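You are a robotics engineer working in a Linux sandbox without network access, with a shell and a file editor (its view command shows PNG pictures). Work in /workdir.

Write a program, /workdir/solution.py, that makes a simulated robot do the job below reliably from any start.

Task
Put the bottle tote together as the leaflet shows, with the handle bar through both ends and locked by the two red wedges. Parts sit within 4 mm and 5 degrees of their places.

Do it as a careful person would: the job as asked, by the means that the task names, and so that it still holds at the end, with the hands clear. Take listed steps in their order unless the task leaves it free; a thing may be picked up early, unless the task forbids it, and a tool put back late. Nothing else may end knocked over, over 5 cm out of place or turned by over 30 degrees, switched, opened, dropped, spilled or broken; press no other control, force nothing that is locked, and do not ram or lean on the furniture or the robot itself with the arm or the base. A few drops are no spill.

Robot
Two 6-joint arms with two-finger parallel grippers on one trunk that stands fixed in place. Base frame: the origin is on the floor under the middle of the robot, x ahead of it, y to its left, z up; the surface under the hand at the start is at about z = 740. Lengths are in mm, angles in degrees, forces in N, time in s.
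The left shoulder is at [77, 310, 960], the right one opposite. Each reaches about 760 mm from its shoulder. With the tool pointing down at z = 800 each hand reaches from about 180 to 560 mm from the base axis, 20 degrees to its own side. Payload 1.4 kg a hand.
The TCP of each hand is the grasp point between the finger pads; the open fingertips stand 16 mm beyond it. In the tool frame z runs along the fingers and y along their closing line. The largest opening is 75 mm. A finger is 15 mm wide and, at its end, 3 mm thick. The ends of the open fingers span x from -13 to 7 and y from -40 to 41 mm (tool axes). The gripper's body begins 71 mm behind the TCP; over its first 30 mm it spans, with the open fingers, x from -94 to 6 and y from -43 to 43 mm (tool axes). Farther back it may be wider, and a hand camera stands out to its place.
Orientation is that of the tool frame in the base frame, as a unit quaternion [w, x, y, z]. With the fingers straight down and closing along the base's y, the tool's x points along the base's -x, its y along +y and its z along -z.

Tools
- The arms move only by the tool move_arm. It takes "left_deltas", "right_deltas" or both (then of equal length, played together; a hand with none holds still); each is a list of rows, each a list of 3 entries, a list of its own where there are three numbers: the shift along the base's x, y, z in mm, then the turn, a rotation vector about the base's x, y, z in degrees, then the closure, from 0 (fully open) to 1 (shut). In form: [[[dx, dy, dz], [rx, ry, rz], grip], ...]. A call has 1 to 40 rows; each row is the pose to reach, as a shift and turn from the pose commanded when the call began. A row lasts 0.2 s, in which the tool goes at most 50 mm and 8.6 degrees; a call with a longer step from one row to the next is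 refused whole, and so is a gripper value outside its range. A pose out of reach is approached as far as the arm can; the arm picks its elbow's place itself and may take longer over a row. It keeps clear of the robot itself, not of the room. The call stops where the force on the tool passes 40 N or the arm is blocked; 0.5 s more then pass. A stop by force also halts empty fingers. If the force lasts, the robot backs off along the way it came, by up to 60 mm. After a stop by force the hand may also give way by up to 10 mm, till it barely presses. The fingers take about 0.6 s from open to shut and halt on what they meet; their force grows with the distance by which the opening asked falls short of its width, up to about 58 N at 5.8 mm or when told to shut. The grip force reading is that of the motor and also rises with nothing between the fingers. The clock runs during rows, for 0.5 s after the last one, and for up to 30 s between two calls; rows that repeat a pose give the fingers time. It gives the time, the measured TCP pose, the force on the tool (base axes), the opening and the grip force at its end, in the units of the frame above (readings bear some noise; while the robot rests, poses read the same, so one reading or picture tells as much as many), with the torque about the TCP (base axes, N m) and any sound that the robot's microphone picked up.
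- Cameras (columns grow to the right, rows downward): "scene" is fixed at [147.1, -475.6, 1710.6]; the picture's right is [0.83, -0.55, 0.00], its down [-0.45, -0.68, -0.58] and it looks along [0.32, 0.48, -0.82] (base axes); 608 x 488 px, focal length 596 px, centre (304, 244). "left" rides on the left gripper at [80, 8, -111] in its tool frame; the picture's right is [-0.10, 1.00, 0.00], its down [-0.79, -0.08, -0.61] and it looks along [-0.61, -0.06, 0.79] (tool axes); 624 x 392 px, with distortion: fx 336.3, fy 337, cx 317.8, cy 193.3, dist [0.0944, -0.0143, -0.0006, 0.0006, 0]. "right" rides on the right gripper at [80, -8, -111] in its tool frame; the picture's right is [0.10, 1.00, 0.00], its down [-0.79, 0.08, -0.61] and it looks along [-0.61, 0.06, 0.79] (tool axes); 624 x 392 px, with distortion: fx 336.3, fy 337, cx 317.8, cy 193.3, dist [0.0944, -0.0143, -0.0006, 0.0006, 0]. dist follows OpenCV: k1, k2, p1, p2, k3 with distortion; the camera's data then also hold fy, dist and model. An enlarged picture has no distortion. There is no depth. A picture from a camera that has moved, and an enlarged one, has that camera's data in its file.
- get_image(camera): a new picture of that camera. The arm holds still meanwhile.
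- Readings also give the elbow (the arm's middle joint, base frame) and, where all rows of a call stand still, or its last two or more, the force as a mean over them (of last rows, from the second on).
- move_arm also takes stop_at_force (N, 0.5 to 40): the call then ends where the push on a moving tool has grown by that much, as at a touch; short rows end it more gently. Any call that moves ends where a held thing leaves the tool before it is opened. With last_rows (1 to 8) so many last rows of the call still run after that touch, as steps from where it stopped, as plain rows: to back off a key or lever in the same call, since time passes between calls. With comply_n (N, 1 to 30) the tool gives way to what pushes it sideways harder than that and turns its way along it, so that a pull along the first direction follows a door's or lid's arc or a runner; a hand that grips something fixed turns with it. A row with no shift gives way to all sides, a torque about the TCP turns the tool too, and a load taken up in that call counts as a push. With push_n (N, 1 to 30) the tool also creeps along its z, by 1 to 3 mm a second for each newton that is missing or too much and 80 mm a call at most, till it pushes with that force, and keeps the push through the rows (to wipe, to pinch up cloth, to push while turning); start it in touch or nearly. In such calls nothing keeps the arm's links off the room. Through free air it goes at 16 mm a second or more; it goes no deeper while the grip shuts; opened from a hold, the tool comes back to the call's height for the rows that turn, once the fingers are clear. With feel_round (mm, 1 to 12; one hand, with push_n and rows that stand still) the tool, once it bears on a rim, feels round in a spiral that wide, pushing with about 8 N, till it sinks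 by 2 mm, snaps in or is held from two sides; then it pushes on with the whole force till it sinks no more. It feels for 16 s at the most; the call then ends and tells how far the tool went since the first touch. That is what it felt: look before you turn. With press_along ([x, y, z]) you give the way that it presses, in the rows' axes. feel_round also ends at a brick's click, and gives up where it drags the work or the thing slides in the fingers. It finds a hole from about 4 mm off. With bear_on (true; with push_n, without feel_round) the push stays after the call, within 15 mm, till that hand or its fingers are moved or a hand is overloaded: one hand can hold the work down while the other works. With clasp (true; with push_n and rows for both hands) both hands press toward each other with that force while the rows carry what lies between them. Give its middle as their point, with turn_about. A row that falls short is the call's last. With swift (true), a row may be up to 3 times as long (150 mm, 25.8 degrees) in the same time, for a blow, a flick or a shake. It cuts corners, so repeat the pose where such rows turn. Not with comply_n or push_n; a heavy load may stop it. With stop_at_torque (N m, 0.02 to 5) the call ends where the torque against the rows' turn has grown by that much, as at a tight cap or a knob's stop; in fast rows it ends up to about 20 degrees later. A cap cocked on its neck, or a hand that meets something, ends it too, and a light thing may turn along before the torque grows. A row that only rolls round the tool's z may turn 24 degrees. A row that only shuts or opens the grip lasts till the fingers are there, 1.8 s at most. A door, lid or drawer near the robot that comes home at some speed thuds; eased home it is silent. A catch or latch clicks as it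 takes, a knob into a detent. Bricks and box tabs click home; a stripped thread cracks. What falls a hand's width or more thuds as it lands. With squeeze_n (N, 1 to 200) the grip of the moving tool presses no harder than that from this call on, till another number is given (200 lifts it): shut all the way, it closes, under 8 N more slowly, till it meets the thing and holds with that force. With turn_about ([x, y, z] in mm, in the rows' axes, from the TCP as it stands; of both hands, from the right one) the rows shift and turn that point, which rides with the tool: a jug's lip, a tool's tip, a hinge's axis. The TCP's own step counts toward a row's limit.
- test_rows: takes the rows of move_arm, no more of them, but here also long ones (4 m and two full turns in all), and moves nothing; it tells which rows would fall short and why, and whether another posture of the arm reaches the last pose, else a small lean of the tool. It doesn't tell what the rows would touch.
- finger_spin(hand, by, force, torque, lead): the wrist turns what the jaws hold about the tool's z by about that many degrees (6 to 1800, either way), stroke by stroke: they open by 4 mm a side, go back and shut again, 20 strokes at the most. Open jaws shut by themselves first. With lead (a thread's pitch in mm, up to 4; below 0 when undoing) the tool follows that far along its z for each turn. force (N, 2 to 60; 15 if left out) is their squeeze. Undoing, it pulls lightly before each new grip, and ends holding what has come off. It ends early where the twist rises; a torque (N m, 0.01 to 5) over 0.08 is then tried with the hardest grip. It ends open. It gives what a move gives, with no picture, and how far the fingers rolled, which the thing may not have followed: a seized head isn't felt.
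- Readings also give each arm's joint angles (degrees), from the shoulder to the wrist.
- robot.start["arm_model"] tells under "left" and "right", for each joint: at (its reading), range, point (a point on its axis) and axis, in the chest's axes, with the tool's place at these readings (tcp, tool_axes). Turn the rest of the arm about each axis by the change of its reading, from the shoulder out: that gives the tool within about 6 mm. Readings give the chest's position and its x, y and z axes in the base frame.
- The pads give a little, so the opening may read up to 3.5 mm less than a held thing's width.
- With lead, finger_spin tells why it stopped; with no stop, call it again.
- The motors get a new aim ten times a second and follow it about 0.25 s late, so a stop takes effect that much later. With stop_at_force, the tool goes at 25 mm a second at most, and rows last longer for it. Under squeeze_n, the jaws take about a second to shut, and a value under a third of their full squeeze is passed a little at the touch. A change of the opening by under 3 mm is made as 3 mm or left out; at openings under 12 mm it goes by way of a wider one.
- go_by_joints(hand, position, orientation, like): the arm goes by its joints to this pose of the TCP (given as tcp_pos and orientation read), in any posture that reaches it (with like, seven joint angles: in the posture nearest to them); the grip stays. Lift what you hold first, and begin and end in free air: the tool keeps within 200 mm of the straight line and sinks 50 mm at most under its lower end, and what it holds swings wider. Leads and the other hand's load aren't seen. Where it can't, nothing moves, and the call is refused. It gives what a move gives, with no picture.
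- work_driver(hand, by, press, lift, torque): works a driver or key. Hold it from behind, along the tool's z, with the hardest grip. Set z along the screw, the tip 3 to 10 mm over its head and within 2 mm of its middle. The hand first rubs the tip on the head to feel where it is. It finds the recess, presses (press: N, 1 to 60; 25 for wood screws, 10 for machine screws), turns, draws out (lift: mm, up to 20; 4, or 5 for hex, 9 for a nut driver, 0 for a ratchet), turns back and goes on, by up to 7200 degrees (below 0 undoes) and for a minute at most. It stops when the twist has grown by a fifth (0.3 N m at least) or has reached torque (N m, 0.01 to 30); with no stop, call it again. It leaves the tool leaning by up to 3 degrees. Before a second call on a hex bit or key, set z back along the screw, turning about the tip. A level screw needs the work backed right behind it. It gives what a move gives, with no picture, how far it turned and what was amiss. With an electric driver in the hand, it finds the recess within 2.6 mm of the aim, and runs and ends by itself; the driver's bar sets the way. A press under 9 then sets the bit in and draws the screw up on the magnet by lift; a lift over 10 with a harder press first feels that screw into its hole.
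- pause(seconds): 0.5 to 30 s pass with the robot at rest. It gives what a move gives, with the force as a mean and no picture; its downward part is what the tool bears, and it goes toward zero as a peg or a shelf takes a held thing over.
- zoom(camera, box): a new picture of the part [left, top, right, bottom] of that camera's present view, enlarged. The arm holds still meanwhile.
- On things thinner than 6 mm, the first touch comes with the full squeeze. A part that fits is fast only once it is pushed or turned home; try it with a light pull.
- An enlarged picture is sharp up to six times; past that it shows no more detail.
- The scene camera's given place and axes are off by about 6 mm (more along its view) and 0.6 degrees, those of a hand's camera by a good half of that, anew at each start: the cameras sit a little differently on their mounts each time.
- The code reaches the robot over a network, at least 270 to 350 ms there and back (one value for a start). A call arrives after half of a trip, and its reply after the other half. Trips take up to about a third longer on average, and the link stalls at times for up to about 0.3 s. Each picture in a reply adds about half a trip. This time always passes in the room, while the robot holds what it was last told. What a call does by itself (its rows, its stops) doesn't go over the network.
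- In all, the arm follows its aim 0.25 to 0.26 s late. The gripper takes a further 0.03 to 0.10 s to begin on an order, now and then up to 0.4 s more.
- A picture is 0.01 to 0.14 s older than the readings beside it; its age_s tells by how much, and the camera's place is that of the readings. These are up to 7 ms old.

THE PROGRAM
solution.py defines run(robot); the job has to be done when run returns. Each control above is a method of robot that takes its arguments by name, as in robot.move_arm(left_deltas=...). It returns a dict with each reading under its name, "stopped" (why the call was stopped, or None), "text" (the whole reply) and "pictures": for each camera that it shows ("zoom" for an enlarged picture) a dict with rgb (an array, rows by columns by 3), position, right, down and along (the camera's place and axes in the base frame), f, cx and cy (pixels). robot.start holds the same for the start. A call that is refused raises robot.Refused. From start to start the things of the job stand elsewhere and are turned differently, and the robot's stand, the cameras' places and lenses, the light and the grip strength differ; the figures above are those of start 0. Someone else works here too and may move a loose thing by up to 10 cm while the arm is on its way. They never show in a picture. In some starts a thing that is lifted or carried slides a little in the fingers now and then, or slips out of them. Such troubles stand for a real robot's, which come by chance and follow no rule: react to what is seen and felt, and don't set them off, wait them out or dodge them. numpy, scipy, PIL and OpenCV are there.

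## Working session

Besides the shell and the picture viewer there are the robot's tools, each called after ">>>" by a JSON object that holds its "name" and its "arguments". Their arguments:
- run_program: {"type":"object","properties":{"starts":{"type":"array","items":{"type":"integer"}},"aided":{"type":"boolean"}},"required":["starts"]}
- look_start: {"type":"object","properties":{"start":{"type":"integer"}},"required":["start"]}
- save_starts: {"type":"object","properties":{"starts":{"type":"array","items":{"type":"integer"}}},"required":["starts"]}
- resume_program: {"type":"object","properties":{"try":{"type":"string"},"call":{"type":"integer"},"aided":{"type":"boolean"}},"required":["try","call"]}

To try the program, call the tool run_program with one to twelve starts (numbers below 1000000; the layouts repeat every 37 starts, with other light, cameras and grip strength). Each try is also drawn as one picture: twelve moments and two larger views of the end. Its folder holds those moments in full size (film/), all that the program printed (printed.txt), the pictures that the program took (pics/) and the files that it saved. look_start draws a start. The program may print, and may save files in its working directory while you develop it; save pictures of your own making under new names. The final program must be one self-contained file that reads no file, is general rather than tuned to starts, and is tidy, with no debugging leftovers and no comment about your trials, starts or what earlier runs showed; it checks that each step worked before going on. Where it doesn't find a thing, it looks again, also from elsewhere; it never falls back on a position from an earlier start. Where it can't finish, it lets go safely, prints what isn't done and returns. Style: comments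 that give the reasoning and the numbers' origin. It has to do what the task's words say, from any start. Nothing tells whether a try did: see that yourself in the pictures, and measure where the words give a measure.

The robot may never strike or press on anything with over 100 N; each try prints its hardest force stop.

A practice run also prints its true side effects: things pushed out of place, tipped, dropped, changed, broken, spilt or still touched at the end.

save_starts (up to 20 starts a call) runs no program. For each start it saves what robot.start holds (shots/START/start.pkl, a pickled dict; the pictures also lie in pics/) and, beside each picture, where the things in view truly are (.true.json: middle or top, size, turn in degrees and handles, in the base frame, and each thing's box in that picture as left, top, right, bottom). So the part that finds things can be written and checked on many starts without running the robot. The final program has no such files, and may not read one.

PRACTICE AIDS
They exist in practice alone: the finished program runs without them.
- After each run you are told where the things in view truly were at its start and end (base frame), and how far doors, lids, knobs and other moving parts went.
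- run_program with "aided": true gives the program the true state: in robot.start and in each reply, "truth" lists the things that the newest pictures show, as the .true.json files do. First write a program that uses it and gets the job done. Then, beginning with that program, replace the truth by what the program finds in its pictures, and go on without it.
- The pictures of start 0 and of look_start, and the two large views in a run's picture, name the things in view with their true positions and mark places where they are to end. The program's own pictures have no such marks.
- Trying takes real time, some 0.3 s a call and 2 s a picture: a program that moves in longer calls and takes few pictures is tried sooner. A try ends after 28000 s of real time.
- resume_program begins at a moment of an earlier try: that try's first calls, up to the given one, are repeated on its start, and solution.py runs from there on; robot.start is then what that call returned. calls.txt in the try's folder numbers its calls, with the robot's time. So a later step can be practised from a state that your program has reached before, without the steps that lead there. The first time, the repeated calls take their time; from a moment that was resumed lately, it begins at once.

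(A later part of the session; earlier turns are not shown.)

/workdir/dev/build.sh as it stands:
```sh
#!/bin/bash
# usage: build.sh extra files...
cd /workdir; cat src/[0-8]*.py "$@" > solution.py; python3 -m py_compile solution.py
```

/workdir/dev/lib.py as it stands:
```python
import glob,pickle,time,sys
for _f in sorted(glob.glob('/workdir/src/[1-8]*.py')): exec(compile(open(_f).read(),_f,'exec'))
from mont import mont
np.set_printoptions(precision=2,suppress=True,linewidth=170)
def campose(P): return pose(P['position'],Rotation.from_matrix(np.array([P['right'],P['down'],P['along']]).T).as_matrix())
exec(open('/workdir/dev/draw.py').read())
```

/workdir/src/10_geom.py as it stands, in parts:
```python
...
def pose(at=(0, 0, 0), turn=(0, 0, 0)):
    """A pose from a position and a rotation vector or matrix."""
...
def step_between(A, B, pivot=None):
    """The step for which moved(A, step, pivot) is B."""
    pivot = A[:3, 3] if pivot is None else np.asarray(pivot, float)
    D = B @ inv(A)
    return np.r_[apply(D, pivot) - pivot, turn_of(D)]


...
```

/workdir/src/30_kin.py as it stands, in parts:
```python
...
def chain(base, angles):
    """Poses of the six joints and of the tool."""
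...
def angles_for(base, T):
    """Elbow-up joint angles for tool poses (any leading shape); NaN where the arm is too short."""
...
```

View /workdir/start0/pics/000_scene.png

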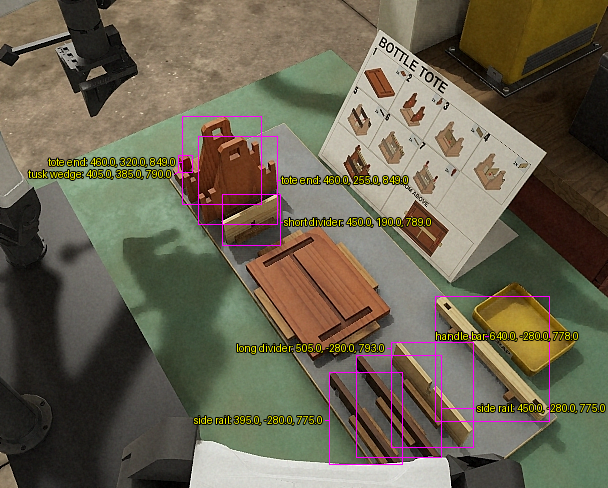

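```bash
cd /workdir && cat dev/exp1.py dev/exp2.py dev/t1.py dev/t2.py dev/t3.py dev/draw.py dev/mont.py; ls runs/005_start0 runs/005_start0/pics | head -40; cat shots/0/pics/000_scene.true.json | head -60
```

```text
import pickle
DOWN=np.diag([-1.,1,-1])
def run(robot):
    st=dict(robot.start); log=[]
    tr={t['name']:t for t in robot.start['truth']}
    o=np.array(tr['handle bar']['centre'])-[165,-280,23]
    BASE={'left':np.array([60,300,960.]),'right':np.array([60,-300,960.])}
    def read(s):
        q=st[s+'_orientation']; return pose(st[s+'_tcp_pos'],Rotation.from_quat([q[1],q[2],q[3],q[0]]).as_matrix())
    def go(s,T,g=0):
        A=read(s); a,b=angles_for(BASE[s],A),angles_for(BASE[s],T)
        for n in range(2,41):
            P=[chain(BASE[s],a+(b-a)*k/n)[-1] for k in range(n+1)]
            S=[step_between(P[k],P[k+1]) for k in range(n)]
            if max(max(np.linalg.norm(x[:3])/40,np.linalg.norm(x[3:])/8) for x in S)<1: break
        rows=[[list(x[:3]),list(x[3:]),g] for x in (step_between(A,p) for p in P[1:])]
        r=robot.move_arm(**{s+'_deltas':rows}); st.update(r)
        if r['stopped'] or 'reach' in r['text']: print(r['text'])
    rng=np.random.default_rng(1)
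    P0=robot.start['pictures']['scene']
    def zs(p,k):
        d=np.array(p)-P0['position']; zz=d@P0['along']
        u=P0['cx']+P0['f']*(d@P0['right'])/zz; v=P0['cy']+P0['f']*(d@P0['down'])/zz
        w,h=304/k,244/k
        u=np.clip(u,w,608-w); v=np.clip(v,h,488-h)
        return robot.zoom(camera='scene',box=[int(u-w),int(v-h),int(u+w),int(v+h)])['pictures']['zoom']
    home={s:read(s) for s in BASE}
    for s,sg in (('left',1),('right',-1)): go(s,pose((200,sg*520,990),DOWN))
    scene=[P0]+[zs(o+p,k) for p,k in (((0,0,10),3),((0,280,60),3),((40,-280,20),2.5),((300,100,100),2))]
    for s,sg in (('left',1),('right',-1)):
        n=0
        while n<22:
            aim=o+[rng.uniform(-60,60),sg*rng.uniform(-100,300),20]
            R=pose(turn=Z*rng.uniform(-100,100))[:3,:3]@DOWN
            R=pose(turn=[rng.uniform(-35,35),rng.uniform(-45,20),0])[:3,:3]@R
            look=R@np.array([-.45,0,.89]); T=pose(aim-look*rng.uniform(280,380)-R@[80,0,-111],R)
            if leeway(angles_for(BASE[s],T))<4 or T[2,3]<985 or T[0,3]>o[0]+80 or sg*T[1,3]<-50 or apply(T,(100,0,-111))[2]<1000: continue
            n+=1
            g=[0,0,.5,.8][n%4]
            go(s,T,g)
            e=dict(side=s,read={k:v for k,v in st.items() if k.startswith(s)},wide=robot.get_image(camera=s)['pictures'][s])
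            if n%3==0: e['zoom']=robot.zoom(camera=s,box=[212,60,412,186])['pictures']['zoom']
            if n%2==0: e['scene']=zs(apply(T,(-10,0,-70)),2.8)
            log.append(e)
        go(s,pose((200,sg*520,990),DOWN))
    pickle.dump((o,scene,log),open('log.pkl','wb'))
import pickle
DOWN=np.diag([-1.,1,-1])
def run(robot):
    st=dict(robot.start); log=[]
    tr={t['name']:t for t in robot.start['truth']}
    o=np.array(tr['handle bar']['centre'])-[165,-280,23]
    BASE={'left':np.array([60,300,960.]),'right':np.array([60,-300,960.])}
    def read(s):
        q=st[s+'_orientation']; return pose(st[s+'_tcp_pos'],Rotation.from_quat([q[1],q[2],q[3],q[0]]).as_matrix())
    def go(s,T,g=0):
        A=read(s); a,b=angles_for(BASE[s],A),angles_for(BASE[s],T)
        for n in range(2,41):
            P=[chain(BASE[s],a+(b-a)*k/n)[-1] for k in range(n+1)]
            S=[step_between(P[k],P[k+1]) for k in range(n)]
            if max(max(np.linalg.norm(x[:3])/40,np.linalg.norm(x[3:])/8) for x in S)<1: break
        rows=[[list(x[:3]),list(x[3:]),g] for x in (step_between(A,p) for p in P[1:])]
        r=robot.move_arm(**{s+'_deltas':rows}); st.update(r)
        if r['stopped'] or 'reach' in r['text']: print('short')
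    rng=np.random.default_rng(1)
    P0=robot.start['pictures']['scene']
    def zs(p,k):
        d=np.array(p)-P0['position']; zz=d@P0['along']
        u=P0['cx']+P0['f']*(d@P0['right'])/zz; v=P0['cy']+P0['f']*(d@P0['down'])/zz
        w,h=304/k,244/k
        u=np.clip(u,w,608-w); v=np.clip(v,h,488-h)
        return robot.zoom(camera='scene',box=[int(u-w),int(v-h),int(u+w),int(v+h)])['pictures']['zoom']
    home={s:read(s) for s in BASE}
    for s,sg in (('left',1),('right',-1)): go(s,pose((200,sg*520,990),DOWN))
    scene=[P0]+[zs(o+p,k) for p,k in (((0,0,10),3),((0,280,60),3),((40,-280,20),2.5),((300,100,100),2))]
    s='left'
    for axis,g in [('y',0),('y',1),('x',0),('x',1),('x',.84),('-x',.5)]:
        C=[]
        for p in [(x,y,z) for x in (330,380,430,480) for y in (0,50,100,150) for z in (900,940)]:
          for lean in (0,.2,.4,.6,.9,1.3):
            d=unit(np.array(p)+[0,0,30]-P0['position']); z=unit(np.array([lean,0,-1])); z=unit(z-d*(z@d))
            R=np.c_[np.cross(-d,z),-d,z] if axis=='y' else np.c_[-d,np.cross(z,-d),z] if axis=='x' else np.c_[d,np.cross(z,d),z]
            T=pose(p,R)
            if axis=='x' and p[1]>60: continue
            C.append((min(leeway(angles_for(BASE[s],T)),6)-lean-(p[1]>110)*5,len(C),T))
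        T=max(C)[2]
        if leeway(angles_for(BASE[s],T))<2: print('no',axis); continue
        if not log: go(s,pose((300,100,970),DOWN))
        go(s,T,g); robot.pause(seconds=1)
        e=dict(side=s,read={k:v for k,v in st.items() if k.startswith(s)},wide=robot.get_image(camera=s)['pictures'][s])
        e['zoom']=robot.zoom(camera=s,box=[160,90,480,290])['pictures']['zoom']
        e['scene']=zs(apply(T,(-10,0,-110)),2); e['scene2']=zs(apply(T,(-30,0,-35)),4)
        log.append(e)
    pickle.dump((o,scene,log),open('log.pkl','wb'))
from lib import *
D=pickle.load(open('dev/calib0.pkl','rb'))
def world(s):
    B=[Body(n,so) for n,so in (('floor',FLOOR),('board',BOARD),('table',TABLE),('holders',HOLDERS))]+[Body(n,so,T) for n,(so,T) in STORED.items()]
    drop={1:'rail 1',3:'rail 2',17:'rail 1'}.get(s)
    return [b for b in B if b.name!=drop]
if __name__=='__main__':
  ims=[];out={}
  for s,(R,t,pics) in D.items():
    o,_=pickle.load(open(f'runs/004_start{s}/log.pkl','rb'))
    B=world(s); cam=Camera('scene',shifted(campose(pics[0]),-o-[475,0,755])); V=[View(cam,P) for P in pics]
    t0=time.time(); f=Fit(V[:1],B,{cam:doubt(8,.7)}); t1=time.time()
    print(s,f.support(),step_between(cam.T,pose(t,R)),round(t1-t0,2))
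    f=Fit(V[1:],B,{cam:doubt(8,.7)},search=False)
    f=Fit(V[1:],B,{cam:doubt(8,.7)},search=False)
    print(s,f.support(),step_between(cam.T,pose(t,R)),np.sqrt(np.diag(f.cover)),round(time.time()-t1,2))
    out[s]=cam.T
    if s in(0,1): ims+=[draw_fit(f,V[i]) for i in ((1,5,13) if s==0 else (1,6,14))]
    # colours
    H={}
    for m,tr,be in zip(f.marks,f.trust,f.best):
        sd=m.sides[np.arange(len(be)),be]
        for n,h in HUES.items():
            sel=(m.looks==h).all(2)&(tr>.1)[:,None]; H.setdefault(n,[]).append(np.c_[hue(sd[sel]),sd[sel].mean(1)])
    for n,h in H.items():
        h=np.vstack(h)
        if len(h): print('   ',n,len(h),np.median(h,0),np.percentile(h,10,axis=0),np.percentile(h,90,axis=0))
  mont(ims,'/tmp/a.png',3); pickle.dump(out,open('dev/calib1.pkl','wb'))
from lib import *
from t1 import world
BASE={'left':np.array([60,300,960.]),'right':np.array([60,-300,960.])}
out={};ims=[]
for s in (0,7,5,16):
    o,scene,log=pickle.load(open(f'runs/005_start{s}/log.pkl','rb'))
    B=world(s); cam=Camera('scene',shifted(campose(scene[0]),-o)); V=[View(cam,P) for P in scene]
    Fit(V[:1],B,{cam:doubt(8,.7)}); f=Fit(V,B,{cam:doubt(8,.7)},search=False)
    rows=[]
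    for e in log:
        side=e['side']; q=e['read'][side+'_orientation']; Tr=pose(e['read'][side+'_tcp_pos'],Rotation.from_quat([q[1],q[2],q[3],q[0]]).as_matrix())
        C=campose(e['wide']); hand=Frame(shifted(Tr,-o),pivot=(0,0,-100)); c=Camera(side,inv(Tr)@C,hand); v=[View(c,e['wide'])]
        f=Fit(v,B,{hand:doubt(8,3)})
        if 'zoom' in e: v.append(View(c,e['zoom']))
        f=Fit(v,B,{hand:doubt(8,3)},search=False)
        d=step_between(shifted(Tr,-o),hand.T); a=angles_for(BASE[side],Tr); da=angles_for(BASE[side],shifted(hand.T,o))-a
        if s==0: print(side,np.round(a),'%d %.2f'%f.support(),d,da)
        rows.append(dict(side=side,a=a,Tr=Tr,T=hand.T,cov=f.cover,sup=f.support(),mount=c.local,e=e))
        if s==0 and len(rows) in (1,2,3,24,26,27): ims.append(draw_fit(f,v[0]))
    out[s]=(o,cam.T,scene,rows)
    print(s,np.round([r['sup'][1] for r in rows],2))
pickle.dump(out,open('dev/hand1.pkl','wb')); mont(ims,'/tmp/a.png',3)
print(rows[0]['mount'],rows[-1]['mount'])
from lib import *
BASE={'left':np.array([60,300,960.]),'right':np.array([60,-300,960.])}
D=pickle.load(open('dev/hand1.pkl','rb'))
def feats(side,a,T,c):
    P=chain(BASE[side],a); ax=np.array([p[:3,:3]@x for p,x in zip(P,JOINT_AXES)]); pt=np.array([p[:3,3] for p in P[:6]])
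    J=np.vstack([np.radians(np.cross(ax,c-pt)).T,ax.T])
    ms=[(1.4,(pt[1]+pt[2])/2,2),(1.0,(pt[2]+pt[3])/2,3),(.45,(pt[3]+pt[4])/2,4),(.35,pt[4],5),(.7,apply(P[6],(-35,0,-100)),6)]
    tq=np.array([sum(m*np.cross(p-pt[j],[0,0,-9.81e-3])@ax[j] for m,p,k in ms if k>j) for j in range(6)])
    R=T[:3,:3]; arm=c-apply(T,(80,0,-111))
    M=np.block([[R,np.radians(np.cross(R.T,arm)).T],[np.zeros((3,3)),R]])
    return J,tq,M
for s,(o,camT,scene,rows) in D.items():
  for side in BASE:
    rr=[r for r in rows if r['side']==side]
    for mode in (0,1,2):
        A=[];b=[];W=[]
        for r in rr:
            T0=shifted(r['Tr'],-o); c=apply(T0,(0,0,-100)); J,tq,M=feats(side,r['a'],r['Tr'],c+o)
            cols=[J,M,np.eye(6)[:,:3]]; sig=[2]*6+[3]*3+[.4]*3+[1]*3
            if mode>=1: cols.append((J*tq)[:,1:]); sig+=[.3,.3,1,1,1]
            if mode>=2: cols.append((J*np.tanh(tq/.03))[:,3:]); sig+=[.5]*3
            A.append(np.hstack(cols)); b.append(step_between(T0,r['T'],c)); W.append(np.linalg.inv(r['cov']*2+doubt(.3,.08)))
        H=sum(a.T@w@a for a,w in zip(A,W))+np.diag(1/np.array(sig)**2.); x=np.linalg.solve(H,sum(a.T@w@y for a,w,y in zip(A,W,b)))
        res=np.array([y-a@x for a,y in zip(A,b)])
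        if mode!=1: print(s,side,mode,'rms',res.std(0),'' if mode==0 else ('off',x[:6],'mount',x[6:12],'base',x[12:15],'k',x[15:20],'play',x[20:]))
def draw_fit(fit,view,k=1):
    im=cv2.resize(np.clip(255*(view.rgb/255)**.7,0,255).astype(np.uint8),None,fx=k,fy=k,interpolation=cv2.INTER_CUBIC)
    for m,t in zip(fit.marks,fit.trust):
        if m.view is view:
            for p,s,w in zip(m.pixel,m.span,t):
                a,b=((p-s*.35)*k-.5)*16,((p+s*.35)*k-.5)*16
                cv2.line(im,tuple(int(v) for v in a),tuple(int(v) for v in b),(0,255,0) if w>.3 else (0,80,255),1,cv2.LINE_AA,4)
    return im
def draw_bodies(view,bodies,wanted=None,k=1):
    im=cv2.resize(np.clip(255*(view.rgb/255)**.7,0,255).astype(np.uint8),None,fx=k,fy=k,interpolation=cv2.INTER_CUBIC)
    m=Marks(view,bodies,wanted or bodies)
    for p,s in zip(m.pixel,m.span):
        a,b=((p-s*.35)*k-.5)*16,((p+s*.35)*k-.5)*16
        cv2.line(im,tuple(int(v) for v in a),tuple(int(v) for v in b),(0,255,255),1,cv2.LINE_AA,4)
    return im
import sys,glob
from PIL import Image,ImageDraw
def mont(files,out,cols=3,scale=1.0):
    ims=[Image.open(f).convert('RGB') if isinstance(f,str) else Image.fromarray(f) for f in files]
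    w=int(max(i.width for i in ims)*scale);h=int(max(i.height for i in ims)*scale)
    M=Image.new('RGB',(w*cols,h*((len(ims)+cols-1)//cols)))
    for k,im in enumerate(ims):
        if scale!=1: im=im.resize((int(im.width*scale),int(im.height*scale)),Image.LANCZOS)
        if isinstance(files[k],str): ImageDraw.Draw(im).text((3,3),files[k].split('/')[-1],fill=(255,255,0))
        M.paste(im,(w*(k%cols),h*(k//cols)))
    M.save(out)
if __name__=='__main__':
    mont(sys.argv[4:],sys.argv[1],int(sys.argv[2]),float(sys.argv[3]))
runs/005_start0:
calls.txt
film
film.png
log.pkl
pics
printed.txt
solution.py

runs/005_start0/pics:
000_left.json
000_left.png
000_right.json
000_right.png
000_scene.json
000_scene.png
003_zoom.json
003_zoom.png
004_zoom.json
004_zoom.png
005_zoom.json
005_zoom.png
006_zoom.json
006_zoom.png
009_left.json
009_left.png
011_left.json
011_left.png
012_zoom.json
012_zoom.png
015_left.json
015_left.png
016_zoom.json
016_zoom.png
018_left.json
018_left.png
019_zoom.json
019_zoom.png
022_left.json
022_left.png
{"time_s": 0.0, "things": [{"name": "tote end", "centre": [460.0, 320.0, 849.0], "size": [170.0, 12.0, 187.0], "yaw": 0.0, "tilt": 0, "foot_top_z": [755.0, 942.0], "box": [182, 116, 261, 204]}, {"name": "tote end", "centre": [460.0, 255.0, 849.0], "size": [170.0, 12.0, 187.0], "yaw": 0.0, "tilt": 0, "foot_top_z": [755.0, 942.0], "box": [198, 136, 277, 224]}, {"name": "long divider", "centre": [505.0, -280.0, 793.0], "size": [174.0, 8.0, 76.0], "yaw": -90.0, "tilt": 0, "foot_top_z": [755.0, 831.0], "box": [391, 342, 473, 447]}, {"name": "short divider", "centre": [450.0, 190.0, 789.0], "size": [123.0, 8.0, 68.0], "yaw": 0.0, "tilt": 0, "foot_top_z": [755.0, 823.0], "box": [222, 194, 280, 245]}, {"name": "side rail", "centre": [395.0, -280.0, 775.0],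 "size": [230.0, 10.0, 40.0], "yaw": -90.0, "tilt": 0, "foot_top_z": [755.0, 795.0], "box": [329, 372, 402, 464]}, {"name": "side rail", "centre": [450.0, -280.0, 775.0], "size": [230.0, 10.0, 40.0], "yaw": -90.0, "tilt": 0, "foot_top_z": [755.0, 795.0], "box": [356, 355, 441, 457]}, {"name": "handle bar", "centre": [640.0, -280.0, 778.0], "size": [256.0, 20.0, 22.0], "yaw": -90.0, "tilt": 0, "foot_top_z": [767.0, 789.0], "box": [435, 296, 549, 421]}, {"name": "tusk wedge", "centre": [405.0, 385.0, 790.0], "size": [22.0, 12.0, 64.0], "yaw": 0.0, "tilt": 0, "foot_top_z": [758.0, 822.0], "box": [178, 155, 192, 172]}, {"name": "tusk wedge", "centre": [475.0, 385.0, 790.0], "size": [22.0, 12.0, 64.0], "yaw": 0.0, "tilt": 0, "foot_top_z": [758.0, 822.0]}]}
```

```bash
cd /workdir && python3 - <<'E'
import json,glob,pickle
for s in range(20):
    seen={}
    for f in sorted(glob.glob(f'shots/{s}/pics/*.true.json')):
        d=json.load(open(f))
        items=d if isinstance(d,list) else d.get('things',d)
        for it in items:
            seen[(it['name'],tuple(it.get('centre',it.get('middle',[]))))]=it
    b=[v for k,v in seen.items() if k[0]=='tote floor']
    c=b[0]['centre'] if b else None
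    print(s,c,[ (tuple(round(x-y) for x,y in zip(v['centre'],(c[0],c[1],755))),v.get('yaw'),v.get('tilt')) for k,v in seen.items() if k[0]=='side rail'], sorted(set(k[0] for k in seen)-{'tote end','long divider','short divider','side rail','handle bar','tusk wedge','tote floor','tote board'}))
E
python3 - <<'E'
import pickle
d=pickle.load(open('/workdir/shots/0/start.pkl','rb'))
print(d.keys()); print(d['text'][:3000])
E
```

```text
dict_keys(['stopped', 'text', 'clock', 'left_tcp_pos', 'left_orientation', 'left_force', 'left_torque', 'left_opening', 'left_grasp_force', 'left_joint angles', 'left_elbow', 'right_tcp_pos', 'right_orientation', 'right_force', 'right_torque', 'right_opening', 'right_grasp_force', 'right_joint angles', 'right_elbow', 'chest position', 'chest axes', 'pictures', 'arm_model'])
clock: 0.0
left_tcp_pos: [270.2, 456.3, 997.4]
left_orientation: [0.0, -0.001, 1.0, 0.007]
left_force: [0.3, -0.1, 0.6]
left_torque: [0.01, 0.0, -0.02]
left_opening: 74.9
left_grasp_force: 0.1
left_joint angles: [-31.2, 5.4, 0.0, 95.0, 79.2, 90.7, -31.1]
left_elbow: [98.1, 322.9, 1222.9]
right_tcp_pos: [255.0, -473.5, 1012.7]
right_orientation: [0.0, 0.0, 1.0, -0.008]
right_force: [-0.3, -0.3, -0.3]
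right_torque: [-0.01, -0.02, -0.02]
right_opening: 74.9
right_grasp_force: 0.0
right_joint angles: [-35.6, 4.9, 0.0, 92.0, 82.5, 90.7, -35.6]
right_elbow: [95.1, -325.0, 1223.1]
chest position: [-0.1, -0.1, 960.1]
chest axes: [[1.0, 0.0, 0.0], [0.0, 1.0, 0.0], [0.0, 0.0, 1.0]]Traceback (most recent call last):
  File "<stdin>", line 11, in <module>
TypeError: 'NoneType' object is not subscriptable
```

```bash
cd /workdir && python3 - <<'E'
import json,glob,pickle
import numpy as np
for s in range(20):
    seen={}
    for f in sorted(glob.glob(f'shots/{s}/pics/*.true.json')):
        for it in json.load(open(f))['things']:
            seen[(it['name'],tuple(it['centre']))]=it
    o=None
    for k,v in seen.items():
        if k[0]=='handle bar': o=np.array(k[1])-[165,-280,23]
        if k[0]=='short divider': o=np.array(k[1])-[-25,190,34]
    d=pickle.load(open(f'shots/{s}/start.pkl','rb'))
    print(s,o,[ (tuple(int(x) for x in (np.array(v['centre'])-o)),v.get('yaw'),v.get('tilt')) for k,v in seen.items() if k[0]=='side rail'], np.round(d['pictures']['scene']['position']),round(d['pictures']['scene']['f']))
E
python3 dev/mont.py /tmp/a.png 4 0.8 $(for s in 1 2 3 4 5 6 7 8 9 10 11 12; do echo shots/$s/pics/000_scene.png; done)
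```

```text
0 [475.   0. 755.] [((-80, -280, 20), -90.0, 0), ((-25, -280, 20), -90.0, 0)] [ 147. -476. 1711.] 596
1 [475.   0. 755.] [((-138, -307, -10), 92.0, 90), ((-25, -280, 20), -90.0, 0)] [ 254.  790. 1368.] 564
2 [475.  50. 755.] [((-136, -346, 0), 115.0, 98), ((-25, -280, 20), -90.0, 0)] [-212. -774. 2295.] 670
3 [525.  50. 755.] [((-80, -280, 20), -90.0, 0), ((96, -271, 20), -91.0, 0)] [ 182.  888. 1869.] 670
4 [475.   0. 755.] [((-80, -280, 20), -90.0, 0), ((91, -301, 20), 110.0, 0)] [ 268.  704. 1545.] 542
5 [525.   0. 755.] [((-80, -280, 20), -90.0, 0), ((-25, -280, 20), -90.0, 0)] [ 294. -647. 1631.] 524
6 [475.   0. 755.] [((-80, -280, 20), -90.0, 0), ((98, -263, 20), 104.0, 0)] [ 228.  -53. 1878.] 523
7 [475.   0. 755.] [((-80, -280, 20), -90.0, 0), ((-25, -280, 20), -90.0, 0)] [ 191.  -38. 1854.] 469
8 [475.   0. 755.] [((97, -340, 20), -105.0, 0), ((-25, -280, 20), -90.0, 0)] [ 110.   84. 1820.] 478
9 [525.   0. 755.] [((-80, -280, 20), -90.0, 0), ((108, -317, 20), 104.0, 0)] [ 301.  708. 1577.] 538
10 [475.  50. 755.] [((-80, -280, 20), -90.0, 0), ((94, -273, 20), 100.0, 0)] [  28. -429. 1674.] 475
11 [475.   0. 755.] [((-115, -183, 19), 160.0, 7), ((119, -339, 20), 82.0, 0)] [ 232. -587. 1692.] 529
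12 [475.   0. 755.] [((-80, -280, 20), -90.0, 0), ((92, -344, 20), 88.0, 0)] [-324. 1011. 2061.] 670
13 [475. 100. 755.] [((-80, -315, 20), 90.0, 0), ((-25, -280, 20), -90.0, 0)] [-149. -709. 2303.] 670
14 [475.  50. 755.] [((110, -321, 20), 78.0, 0), ((-25, -280, 20), -90.0, 0)] [-318. -676. 1724.] 670
15 [475.   0. 755.] [((10, -148, 20), -7.0, 0), ((91, -305, 20), 84.0, 0)] [ 184. -494. 1722.] 577
16 [475.   0. 755.] [((-80, -280, 20), -90.0, 0), ((-25, -280, 20), -90.0, 0)] [ 219.  -86. 1873.] 527
17 [475.   0. 755.] [((-50, -345, 20), -90.0, 0), ((-25, -280, 20), -90.0, 0)] [ 256.  -33. 1860.] 488
18 [525. 100. 755.] [((-104, -316, 20), 105.0, 0), ((-25, -280, 20), -90.0, 0)] [ 122.  749. 1988.] 656
19 [525.  50. 755.] [((-80, -280, 20), -90.0, 0), ((82, -329, 20), 97.0, 0)] [ 260.  532. 1725.] 499
```

View /tmp/a.png

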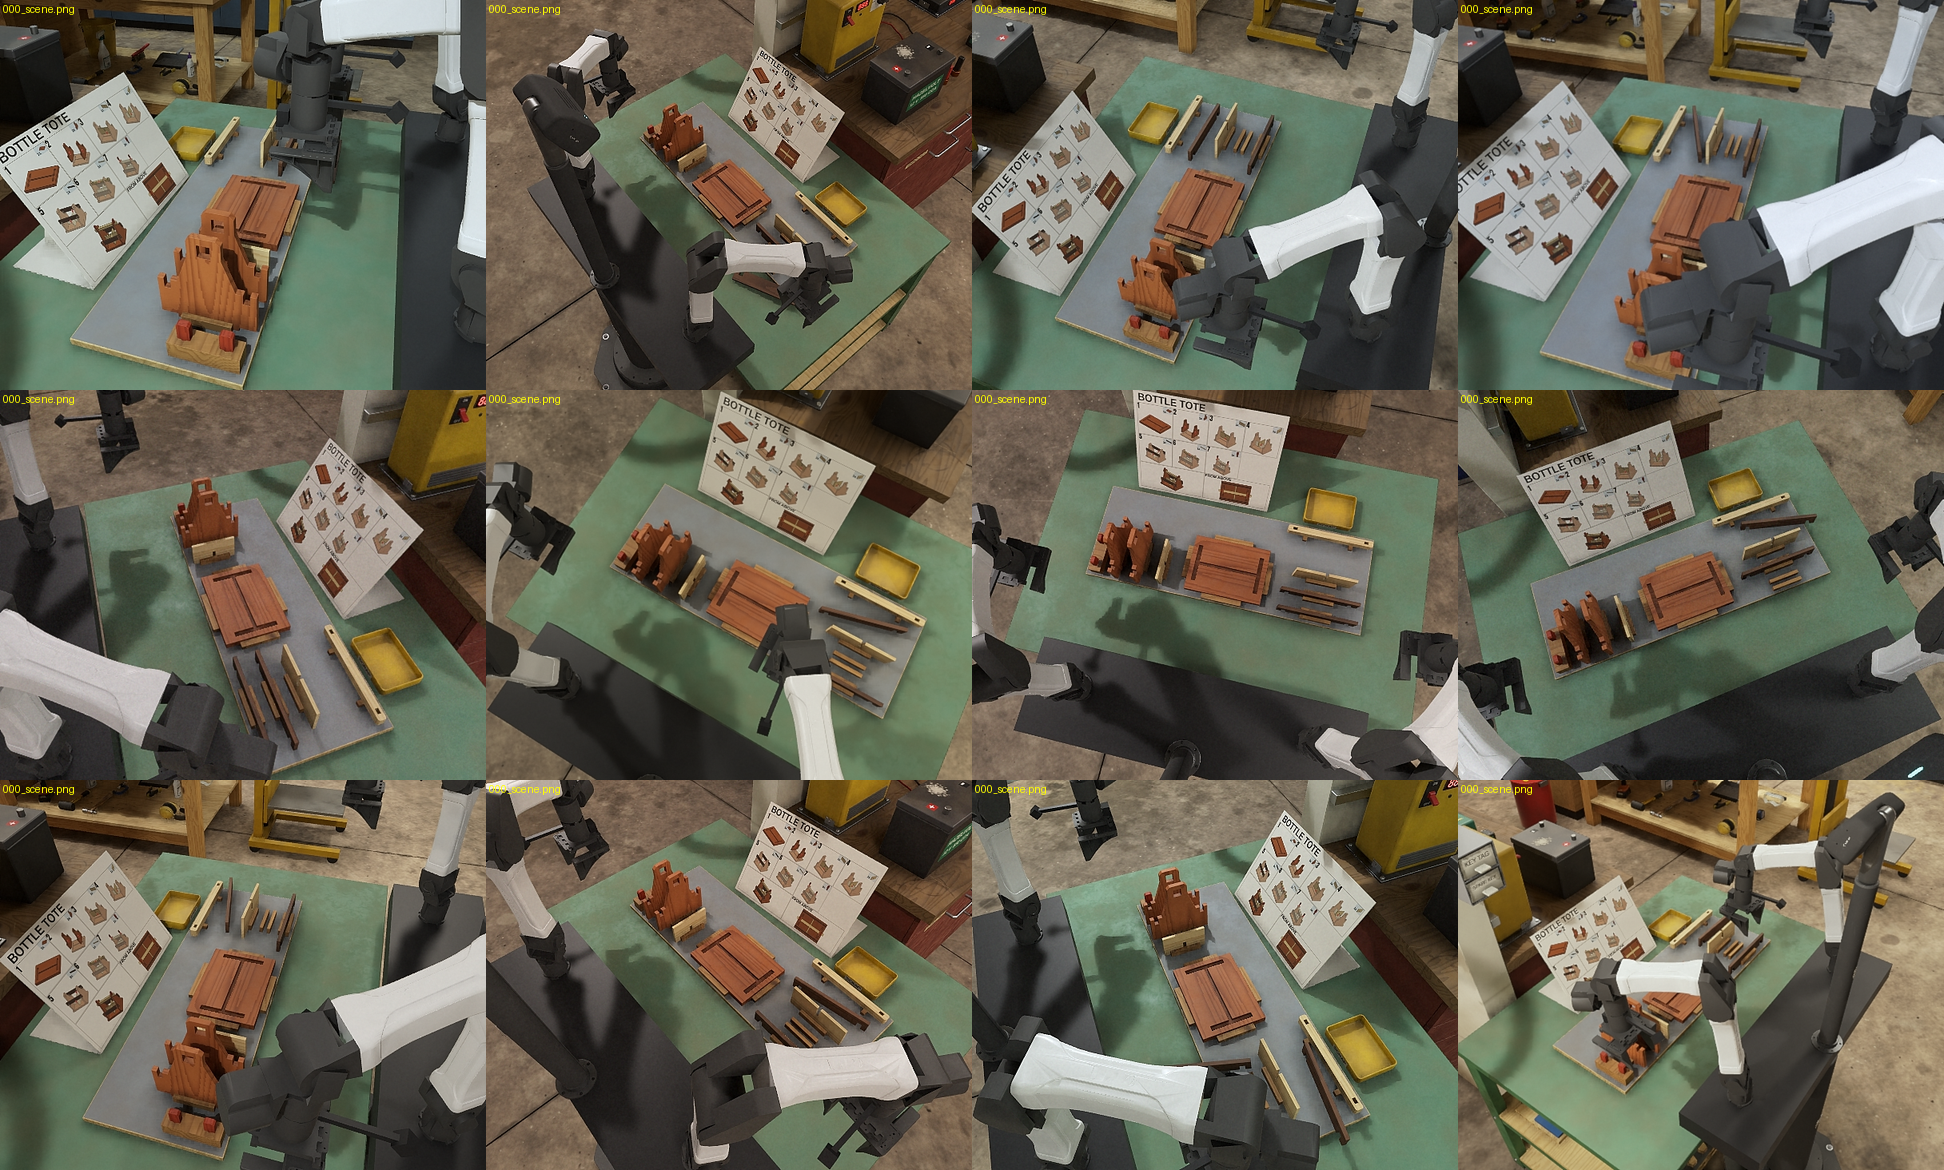

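```bash
cd /workdir && cat > dev/exp3.py <<'E'
import pickle
DOWN=np.diag([-1.,1,-1])
def run(robot):
    st=dict(robot.start); log=[]
    BASE={'left':np.array([60,300,960.]),'right':np.array([60,-300,960.])}
    def read(s):
        q=st[s+'_orientation']; return pose(st[s+'_tcp_pos'],Rotation.from_quat([q[1],q[2],q[3],q[0]]).as_matrix())
    cmd={s:read(s) for s in BASE}
    def send(paths,tag):
        kw={}
        for s,P in paths.items():
            kw[s+'_deltas']=[[list(x[:3]),list(x[3:]),0] for x in (step_between(cmd[s],p) for p in P)]; cmd[s]=P[-1]
        r=robot.move_arm(**kw); st.update(r)
        if r['stopped'] or 'reach' in r['text']: print(r['text'][:300])
        log.append((tag,dict(cmd),{s:read(s) for s in BASE},{k:v for k,v in r.items() if k not in('pictures','truth')}))
    def go(Q,n,tag):
        send({s:[chain(BASE[s],angles_for(BASE[s],cmd[s])*(1-k/n)+Q[s]*k/n)[-1] for k in range(1,n+1)] for s in Q},tag)
    rng=np.random.default_rng(1)
    for goal in ({'left':pose((450,150,985),pose(turn=(0,-10,0))[:3,:3]@DOWN),'right':pose((480,-200,900),pose(turn=(0,0,80))[:3,:3]@DOWN)},
                 {'left':pose((330,120,930),DOWN),'right':pose((560,-200,900),pose(turn=(0,-35,0))[:3,:3]@DOWN)}):
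        Q0={s:angles_for(BASE[s],goal[s]) for s in BASE}
        go(Q0,25,'big')
        r=robot.pause(seconds=2); st.update(r); log.append(('pause',dict(cmd),{s:read(s) for s in BASE},{k:v for k,v in r.items() if k not in('pictures','truth')}))
        d={s:np.zeros(6) for s in BASE}
        for k in range(50):
            for s in BASE: d[s]=d[s]*.93+rng.normal(size=6)*rng.choice([.12,.3,.6])*np.array([1,1,1,2,2,2])
            go({s:Q0[s]+d[s] for s in BASE},1 if k<25 else 3,'step')
            if k%10==9:
                r=robot.pause(seconds=2); st.update(r); log.append(('pause',dict(cmd),{s:read(s) for s in BASE},{k:v for k,v in r.items() if k not in('pictures','truth')}))
    pickle.dump(log,open('log.pkl','wb'))
E
dev/build.sh dev/exp3.py
```

```text
(no output)
```

>>> {"name": "run_program", "arguments": {"starts": [0,5,7], "aided": true}}

```text
start 0: the program ran to its end; ended at 173 s after 114 calls; force stops 0; side effects: none; picture: runs/008_start0/film.png
truly, at the start (base frame, mm): tote end middle [460.0, 320.0, 849.0], turned 0.0 degrees; tote end middle [460.0, 255.0, 849.0], turned 0.0 degrees; long divider middle [505.0, -280.0, 793.0], turned -90.0 degrees; short divider middle [450.0, 190.0, 789.0], turned 0.0 degrees; side rail middle [395.0, -280.0, 775.0], turned -90.0 degrees; side rail middle [450.0, -280.0, 775.0], turned -90.0 degrees; handle bar middle [640.0, -280.0, 778.0], turned -90.0 degrees; tusk wedge middle [405.0, 385.0, 790.0], turned 0.0 degrees; tusk wedge middle [475.0, 385.0, 790.0], turned 0.0 degrees
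truly, at the end (base frame, mm): tote end middle [460.0, 320.0, 849.0], turned 0.0 degrees; tote end middle [460.0, 255.0, 849.0], turned 0.0 degrees; long divider middle [505.0, -280.0, 793.0], turned -90.0 degrees; short divider middle [450.0, 190.0, 789.0], turned 0.0 degrees; side rail middle [395.0, -280.0, 775.0], turned -90.0 degrees; side rail middle [450.0, -280.0, 775.0], turned -90.0 degrees; handle bar middle [640.0, -280.0, 778.0], turned -90.0 degrees; tusk wedge middle [405.0, 385.0, 790.0], turned 0.0 degrees; tusk wedge middle [475.0, 385.0, 790.0], turned 0.0 degrees; tote floor middle [475.0, 0.0, 764.0], turned -90.0 degrees; yellow scrap pan middle [740.0, -270.0, 754.0], turned -90.0 degrees; tote board middle [520.0, 0.0, 764.0], turned -90.0 degrees; tote leaflet middle [788.0, 92.0, 873.0], turned -87.0 degrees

start 5: the program ran to its end; ended at 179 s after 114 calls; force stops 0; side effects: none; picture: runs/008_start5/film.png
truly, at the start (base frame, mm): tote end middle [510.0, 320.0, 849.0], turned 0.0 degrees; tote end middle [510.0, 255.0, 849.0], turned 0.0 degrees; long divider middle [555.0, -280.0, 793.0], turned -90.0 degrees; short divider middle [500.0, 190.0, 789.0], turned 0.0 degrees; side rail middle [445.0, -280.0, 775.0], turned -90.0 degrees; side rail middle [500.0, -280.0, 775.0], turned -90.0 degrees; handle bar middle [690.0, -280.0, 778.0], turned -90.0 degrees; tusk wedge middle [455.0, 385.0, 790.0], turned 0.0 degrees; tusk wedge middle [525.0, 385.0, 790.0], turned 0.0 degrees
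truly, at the end (base frame, mm): tote end middle [510.0, 320.0, 849.0], turned 0.0 degrees; tote end middle [510.0, 255.0, 849.0], turned 0.0 degrees; long divider middle [555.0, -280.0, 793.0], turned -90.0 degrees; short divider middle [500.0, 190.0, 789.0], turned 0.0 degrees; side rail middle [445.0, -280.0, 775.0], turned -90.0 degrees; side rail middle [500.0, -280.0, 775.0], turned -90.0 degrees; handle bar middle [690.0, -280.0, 778.0], turned -90.0 degrees; tusk wedge middle [455.0, 385.0, 790.0], turned 0.0 degrees; tusk wedge middle [525.0, 385.0, 790.0], turned 0.0 degrees; tote floor middle [525.0, 0.0, 764.0], turned -90.0 degrees; tote board middle [570.0, 0.0, 764.0], turned -90.0 degrees; yellow scrap pan middle [790.0, -270.0, 754.0], turned -90.0 degrees; tote leaflet middle [845.0, 92.0, 873.0], turned -87.0 degrees

start 7: the program ran to its end; ended at 169 s after 114 calls; force stops 0; side effects: none; picture: runs/008_start7/film.png
truly, at the start (base frame, mm): tote end middle [460.0, 320.0, 849.0], turned 0.0 degrees; tote end middle [460.0, 255.0, 849.0], turned 0.0 degrees; long divider middle [505.0, -280.0, 793.0], turned -90.0 degrees; short divider middle [450.0, 190.0, 789.0], turned 0.0 degrees; side rail middle [395.0, -280.0, 775.0], turned -90.0 degrees; side rail middle [450.0, -280.0, 775.0], turned -90.0 degrees; handle bar middle [640.0, -280.0, 778.0], turned -90.0 degrees; tusk wedge middle [405.0, 385.0, 790.0], turned 0.0 degrees; tusk wedge middle [475.0, 385.0, 790.0], turned 0.0 degrees
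truly, at the end (base frame, mm): tote end middle [460.0, 320.0, 849.0], turned 0.0 degrees; tote end middle [460.0, 255.0, 849.0], turned 0.0 degrees; long divider middle [505.0, -280.0, 793.0], turned -90.0 degrees; short divider middle [450.0, 190.0, 789.0], turned 0.0 degrees; side rail middle [395.0, -280.0, 775.0], turned -90.0 degrees; side rail middle [450.0, -280.0, 775.0], turned -90.0 degrees; handle bar middle [640.0, -280.0, 778.0], turned -90.0 degrees; tusk wedge middle [405.0, 385.0, 790.0], turned 0.0 degrees; tusk wedge middle [475.0, 385.0, 790.0], turned 0.0 degrees; yellow scrap pan middle [740.0, -270.0, 754.0], turned -90.0 degrees; tote floor middle [475.0, 0.0, 764.0], turned -90.0 degrees; tote board middle [520.0, 0.0, 764.0], turned -90.0 degrees; tote leaflet middle [787.0, 132.0, 873.0], turned -89.0 degrees
```

```bash
cd /workdir && cat > dev/t5.py <<'E'
from lib import *
BASE={'left':np.array([60,300,960.]),'right':np.array([60,-300,960.])}
try:
    import matplotlib; matplotlib.use('Agg'); import matplotlib.pyplot as plt
except Exception as e: plt=None; print('no mpl')
for s in (0,5,7):
    log=pickle.load(open(f'runs/008_start{s}/log.pkl','rb'))
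    for side in BASE:
        tags=[l[0] for l in log]
        C=np.array([angles_for(BASE[side],l[1][side]) for l in log]); R=np.array([angles_for(BASE[side],l[2][side]) for l in log])
        if s==0 and side=='left':
            for k in range(34): print(tags[k].ljust(5),(C[k]-C[k-1]),(C[k]-R[k]),log[k][3][side+'_force'],log[k][3][side+'_torque'])
        cut=[i for i,t in enumerate(tags) if t=='big']+[len(tags)]
        for a,b in zip(cut[:-1],cut[1:]):
            out=[];res=[]
            for j in range(6):
                best=None
                for w in np.arange(0,3,.02):
                    e=np.sign(C[a,j]-(C[a-1,j] if a else C[a,j]))*w; E=[]
                    for k in range(a+1,b):
                        e=np.clip(e+C[k,j]-C[k-1,j],-w,w); E.append(e)
                    r=(C[a+1:b,j]-R[a+1:b,j]-E)[4:]
                    if best is None or r.std()<best[0]: best=(r.std(),w,r.mean())
                out.append(best)
            out=np.array(out); print(s,side,'w',out[:,1],'sag',out[:,2],'rms',out[:,0].round(3))
E
cd dev && python3 - <<'E'
import os; os.chdir('/workdir'); import sys; sys.path.insert(0,'dev'); exec(open('dev/t5.py').read())
E
```

```text
no mpl
big   [ 11.98  14.78 -34.99   9.72   3.94   9.72] [-0.03 -0.01  0.1  -0.13  0.28 -0.24] [-1.4, 0.7, -0.5] [-0.04, 0.0, -0.03]
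pause [0. 0. 0. 0. 0. 0.] [-0.02 -0.03  0.18 -0.18  0.29 -0.34] [-0.8, 0.7, -0.6] [-0.05, -0.01, 0.0]
step  [ 0.04  0.1   0.04 -0.31  0.22  0.11] [-0.18  0.15 -0.21  0.13  0.29 -0.11] [-2.4, 0.6, -1.2] [0.01, -0.03, 0.04]
step  [-0.05 -0.15  0.18  0.05 -0.19 -0.48] [-0.04 -0.06  0.14  0.05  0.05 -0.17] [-0.2, 0.0, 0.2] [-0.01, -0.02, -0.02]
step  [-0.05 -0.12  0.05  0.15  1.27 -0.64] [-0.02 -0.15  0.12 -0.04  0.25 -0.24] [-0.2, 0.1, 0.5] [0.02, 0.01, 0.0]
step  [ 0.07 -0.72 -0.43 -0.08 -1.22 -0.05] [-0.08 -0.38  0.14 -0.15 -0.2  -0.27] [-3.1, 0.5, -1.6] [-0.02, -0.02, 0.04]
step  [ 0.09  0.    0.12 -0.24  0.21  0.07] [-0.01 -0.18  0.14 -0.01 -0.03 -0.25] [2.1, -0.8, 0.8] [0.0, 0.07, 0.02]
step  [-0.15  0.13  0.23 -0.96  0.13  0.8 ] [-0.13  0.    0.14 -0.03  0.11  0.1 ] [2.5, -1.0, 1.1] [-0.01, 0.01, -0.02]
step  [-0.01 -0.    0.08  0.14 -0.42 -0.27] [-0.03 -0.04  0.13  0.09 -0.03 -0.03] [-0.5, -0.1, -0.6] [0.02, 0.0, 0.01]
step  [ 0.16 -0.   -0.17  1.35 -2.7  -0.13] [ 0.02 -0.16  0.25 -0.14 -0.24 -0.12] [1.2, -0.6, -0.3] [-0.01, -0.05, 0.0]
step  [ 0.14  0.1  -0.11 -0.37  0.61  0.01] [ 0.23 -0.2   0.14 -0.12  0.02  0.04] [-3.4, 1.5, -0.8] [0.02, 0.0, -0.02]
step  [ 0.04 -0.08  0.08  0.38 -0.22 -0.55] [ 0.09 -0.25  0.15  0.16  0.07 -0.09] [1.1, -0.8, 0.7] [-0.03, -0.03, -0.01]
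pause [0. 0. 0. 0. 0. 0.] [ 0.04 -0.29  0.27  0.09  0.08 -0.14] [0.0, -0.5, 0.0] [-0.02, 0.0, 0.0]
step  [-0.12  0.21 -0.13  0.16  0.06 -0.43] [ 0.09 -0.31  0.46 -0.36  0.04 -0.17] [-1.3, -0.3, -0.6] [0.03, -0.02, -0.04]
step  [-0.02  0.1  -0.05 -0.07  0.26  0.18] [-0.03 -0.02  0.15 -0.21  0.37  0.02] [-0.2, 0.2, -0.6] [-0.01, 0.01, 0.0]
step  [-0.36  0.08 -0.63 -0.01  0.68 -0.05] [-0.02 -0.02  0.05 -0.07  0.04  0.03] [-0.6, 0.3, 0.3] [-0.03, -0.04, 0.03]
step  [-0.02  0.    0.08 -0.03  0.2  -0.9 ] [-0.12 -0.12  0.31 -0.25  0.37 -0.6 ] [-0.2, 0.7, 0.2] [0.0, 0.0, -0.03]
step  [-0.26  0.89  0.31 -0.69 -0.39  0.22] [ 0.03 -0.1   0.67 -0.5  -0.07 -0.08] [-0.2, 0.1, -0.4] [-0.01, -0.02, 0.03]
step  [-0.16  0.1   0.04  0.17 -0.15  0.59] [-0.12  0.02  0.31 -0.15 -0.09 -0.04] [1.6, 0.6, 1.5] [0.03, 0.04, 0.02]
step  [-0.24 -0.13  0.17 -0.36 -0.03 -0.23] [-0.05 -0.15  0.55 -0.59 -0.26 -0.09] [-1.3, 0.3, -0.1] [0.01, -0.02, -0.03]
step  [ 0.29 -0.13 -0.03 -0.35 -0.2  -0.64] [ 0.01 -0.35  0.53 -0.47 -0.01 -0.47] [-0.4, -0.3, 0.3] [0.05, 0.01, -0.02]
step  [ 0.09  0.01 -0.16  0.26 -0.04 -0.1 ] [ 0.06 -0.02 -0.28  0.26  0.   -0.38] [0.4, 0.0, 0.6] [-0.01, 0.01, 0.03]
step  [ 0.22 -0.13  0.12 -0.15  0.1   0.32] [ 0.14 -0.16 -0.15  0.09 -0.    0.03] [-0.4, 0.0, -0.2] [-0.01, -0.01, 0.0]
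pause [0. 0. 0. 0. 0. 0.] [ 0.13 -0.19 -0.09  0.05  0.    0.01] [-0.2, 0.3, -0.3] [-0.03, 0.03, -0.03]
step  [-0.5   0.36 -1.04 -1.17  0.18 -1.48] [-0.11 -0.01  0.3  -0.24  0.16 -0.32] [-2.9, 1.9, -1.3] [-0.04, 0.03, -0.02]
step  [ 0.43 -0.13 -0.    0.36  0.11 -0.17] [ 0.07 -0.39  0.8  -0.64  0.21 -0.05] [-2.4, 1.1, -1.1] [-0.03, -0.02, 0.02]
step  [ 0.15 -0.44 -0.75 -0.15 -0.94  1.47] [ 0.15 -0.14 -0.56  0.36 -0.07  0.04] [-2.5, 1.1, -1.0] [0.03, 0.01, 0.01]
step  [-0.17 -0.36  0.04 -0.44 -0.67  0.33] [ 0.06 -0.42  0.2  -0.31 -0.22  0.27] [-0.8, 0.7, -0.4] [-0.02, -0.02, -0.01]
step  [-0.05 -0.07  0.09  0.14 -0.12  0.13] [-0.01 -0.35  0.04  0.05 -0.33  0.03] [-0.9, 0.9, -0.7] [0.04, -0.03, -0.01]
step  [-0.6  -0.52  0.02 -0.47  1.36  1.5 ] [-0.15 -0.83  0.7  -0.56  0.31  0.16] [-0.5, 0.5, 0.4] [-0.01, -0.02, 0.03]
step  [-1.3   0.22 -0.53  0.9  -1.44 -0.57] [-0.05 -0.34  0.65 -0.41 -0.36 -0.07] [0.7, -0.9, 0.1] [-0.02, 0.01, 0.0]
step  [-0.04  0.15  0.22  0.34  0.15  0.27] [-0.15 -0.4   0.62 -0.36  0.13 -0.05] [1.3, -1.3, 0.6] [0.0, -0.02, -0.01]
step  [ 0.19  0.75  0.58 -1.36  0.77  0.94] [ 0.02  0.41 -0.08  0.13  0.39  0.  ] [1.9, -0.7, 1.3] [0.01, 0.01, -0.01]
step  [ 0.46 -0.21  0.27  0.27  1.08 -0.02] [ 0.18  0.07 -0.13  0.09  0.21 -0.11] [-2.3, 1.6, -0.9] [0.0, 0.02, 0.02]
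0 left w [0.12 0.22 0.   0.04 0.2  0.12] sag [-0.01 -0.23  0.3  -0.19  0.06 -0.08] rms [0.09 0.19 0.32 0.26 0.15 0.12]
0 left w [0.16 0.28 0.04 0.12 0.14 0.12] sag [-0.07 -0.23  0.24 -0.1   0.08 -0.1 ] rms [0.09 0.1  0.15 0.16 0.12 0.15]
0 right w [0.1  0.28 0.04 0.1  0.12 0.12] sag [ 0.05 -0.05  0.03 -0.07 -0.03  0.03] rms [0.08 0.15 0.27 0.22 0.1  0.14]
0 right w [0.08 0.32 0.2  0.24 0.18 0.18] sag [ 0.06 -0.02  0.01 -0.05 -0.12  0.05] rms [0.08 0.1  0.23 0.22 0.17 0.11]
5 left w [0.06 0.1  0.   0.12 0.14 0.1 ] sag [ 0.02 -0.08 -0.06  0.09  0.02  0.03] rms [0.09 0.14 0.31 0.22 0.13 0.13]
5 left w [0.12 0.22 0.08 0.08 0.14 0.12] sag [-0.08 -0.15  0.1   0.02  0.07 -0.03] rms [0.1  0.17 0.2  0.18 0.13 0.16]
5 right w [0.1  0.26 0.   0.06 0.08 0.18] sag [ 0.05  0.07 -0.17  0.08 -0.04  0.09] rms [0.09 0.15 0.29 0.25 0.13 0.13]
5 right w [0.16 0.24 0.08 0.16 0.14 0.18] sag [ 0.08  0.07 -0.15  0.04 -0.    0.03] rms [0.1  0.1  0.32 0.29 0.15 0.14]
7 left w [0.12 0.18 0.04 0.16 0.22 0.08] sag [-0.   -0.19  0.14 -0.14  0.   -0.09] rms [0.08 0.14 0.31 0.23 0.15 0.12]
7 left w [0.1  0.26 0.12 0.14 0.16 0.12] sag [-0.06 -0.22  0.21 -0.14  0.07 -0.08] rms [0.08 0.1  0.19 0.17 0.14 0.14]
7 right w [0.12 0.18 0.   0.1  0.12 0.12] sag [ 0.03 -0.04 -0.03  0.03 -0.04  0.01] rms [0.1  0.12 0.24 0.21 0.12 0.1 ]
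7 right w [0.16 0.28 0.08 0.18 0.06 0.16] sag [ 0.04 -0.12  0.1  -0.1  -0.03 -0.02] rms [0.08 0.09 0.18 0.21 0.19 0.13]
```

```bash
cd /workdir && cat > dev/t5.py <<'E'
from lib import *
BASE={'left':np.array([60,300,960.]),'right':np.array([60,-300,960.])}
s=0;side='left'
log=pickle.load(open(f'runs/008_start{s}/log.pkl','rb'))
tags=[l[0] for l in log]
C=np.array([angles_for(BASE[side],l[1][side]) for l in log]); R=np.array([angles_for(BASE[side],l[2][side]) for l in log])
J=np.array([l[3][side+'_joint angles'] for l in log])
print(J[0],R[0],J[60],R[60])
Q=np.c_[J[:,0],J[:,1],J[:,3]-90,J[:,4],J[:,5]-90,J[:,6]]
for k in range(1,40): print(tags[k].ljust(5),(C[k]-C[k-1]),(Q[k]-Q[k-1]),step_between(log[k][1][side],log[k][2][side]), round(log[k][3]['clock']-log[k-1][3]['clock'],2))
print(log[5][3]['text'])
E
PYTHONPATH=dev python3 dev/t5.py
```

```text
Traceback (most recent call last):
  File "/workdir/dev/t5.py", line 1, in <module>
    from lib import *
  File "/workdir/dev/lib.py", line 2, in <module>
    for _f in sorted(glob.glob('/workdir/src/[1-8]*.py')): exec(compile(open(_f).read(),_f,'exec'))
                                                           ~~~~^^^^^^^^^^^^^^^^^^^^^^^^^^^^^^^^^^^^
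  File "/workdir/src/10_geom.py", line 1, in <module>
    import cv2
ModuleNotFoundError: No module named 'cv2'
```

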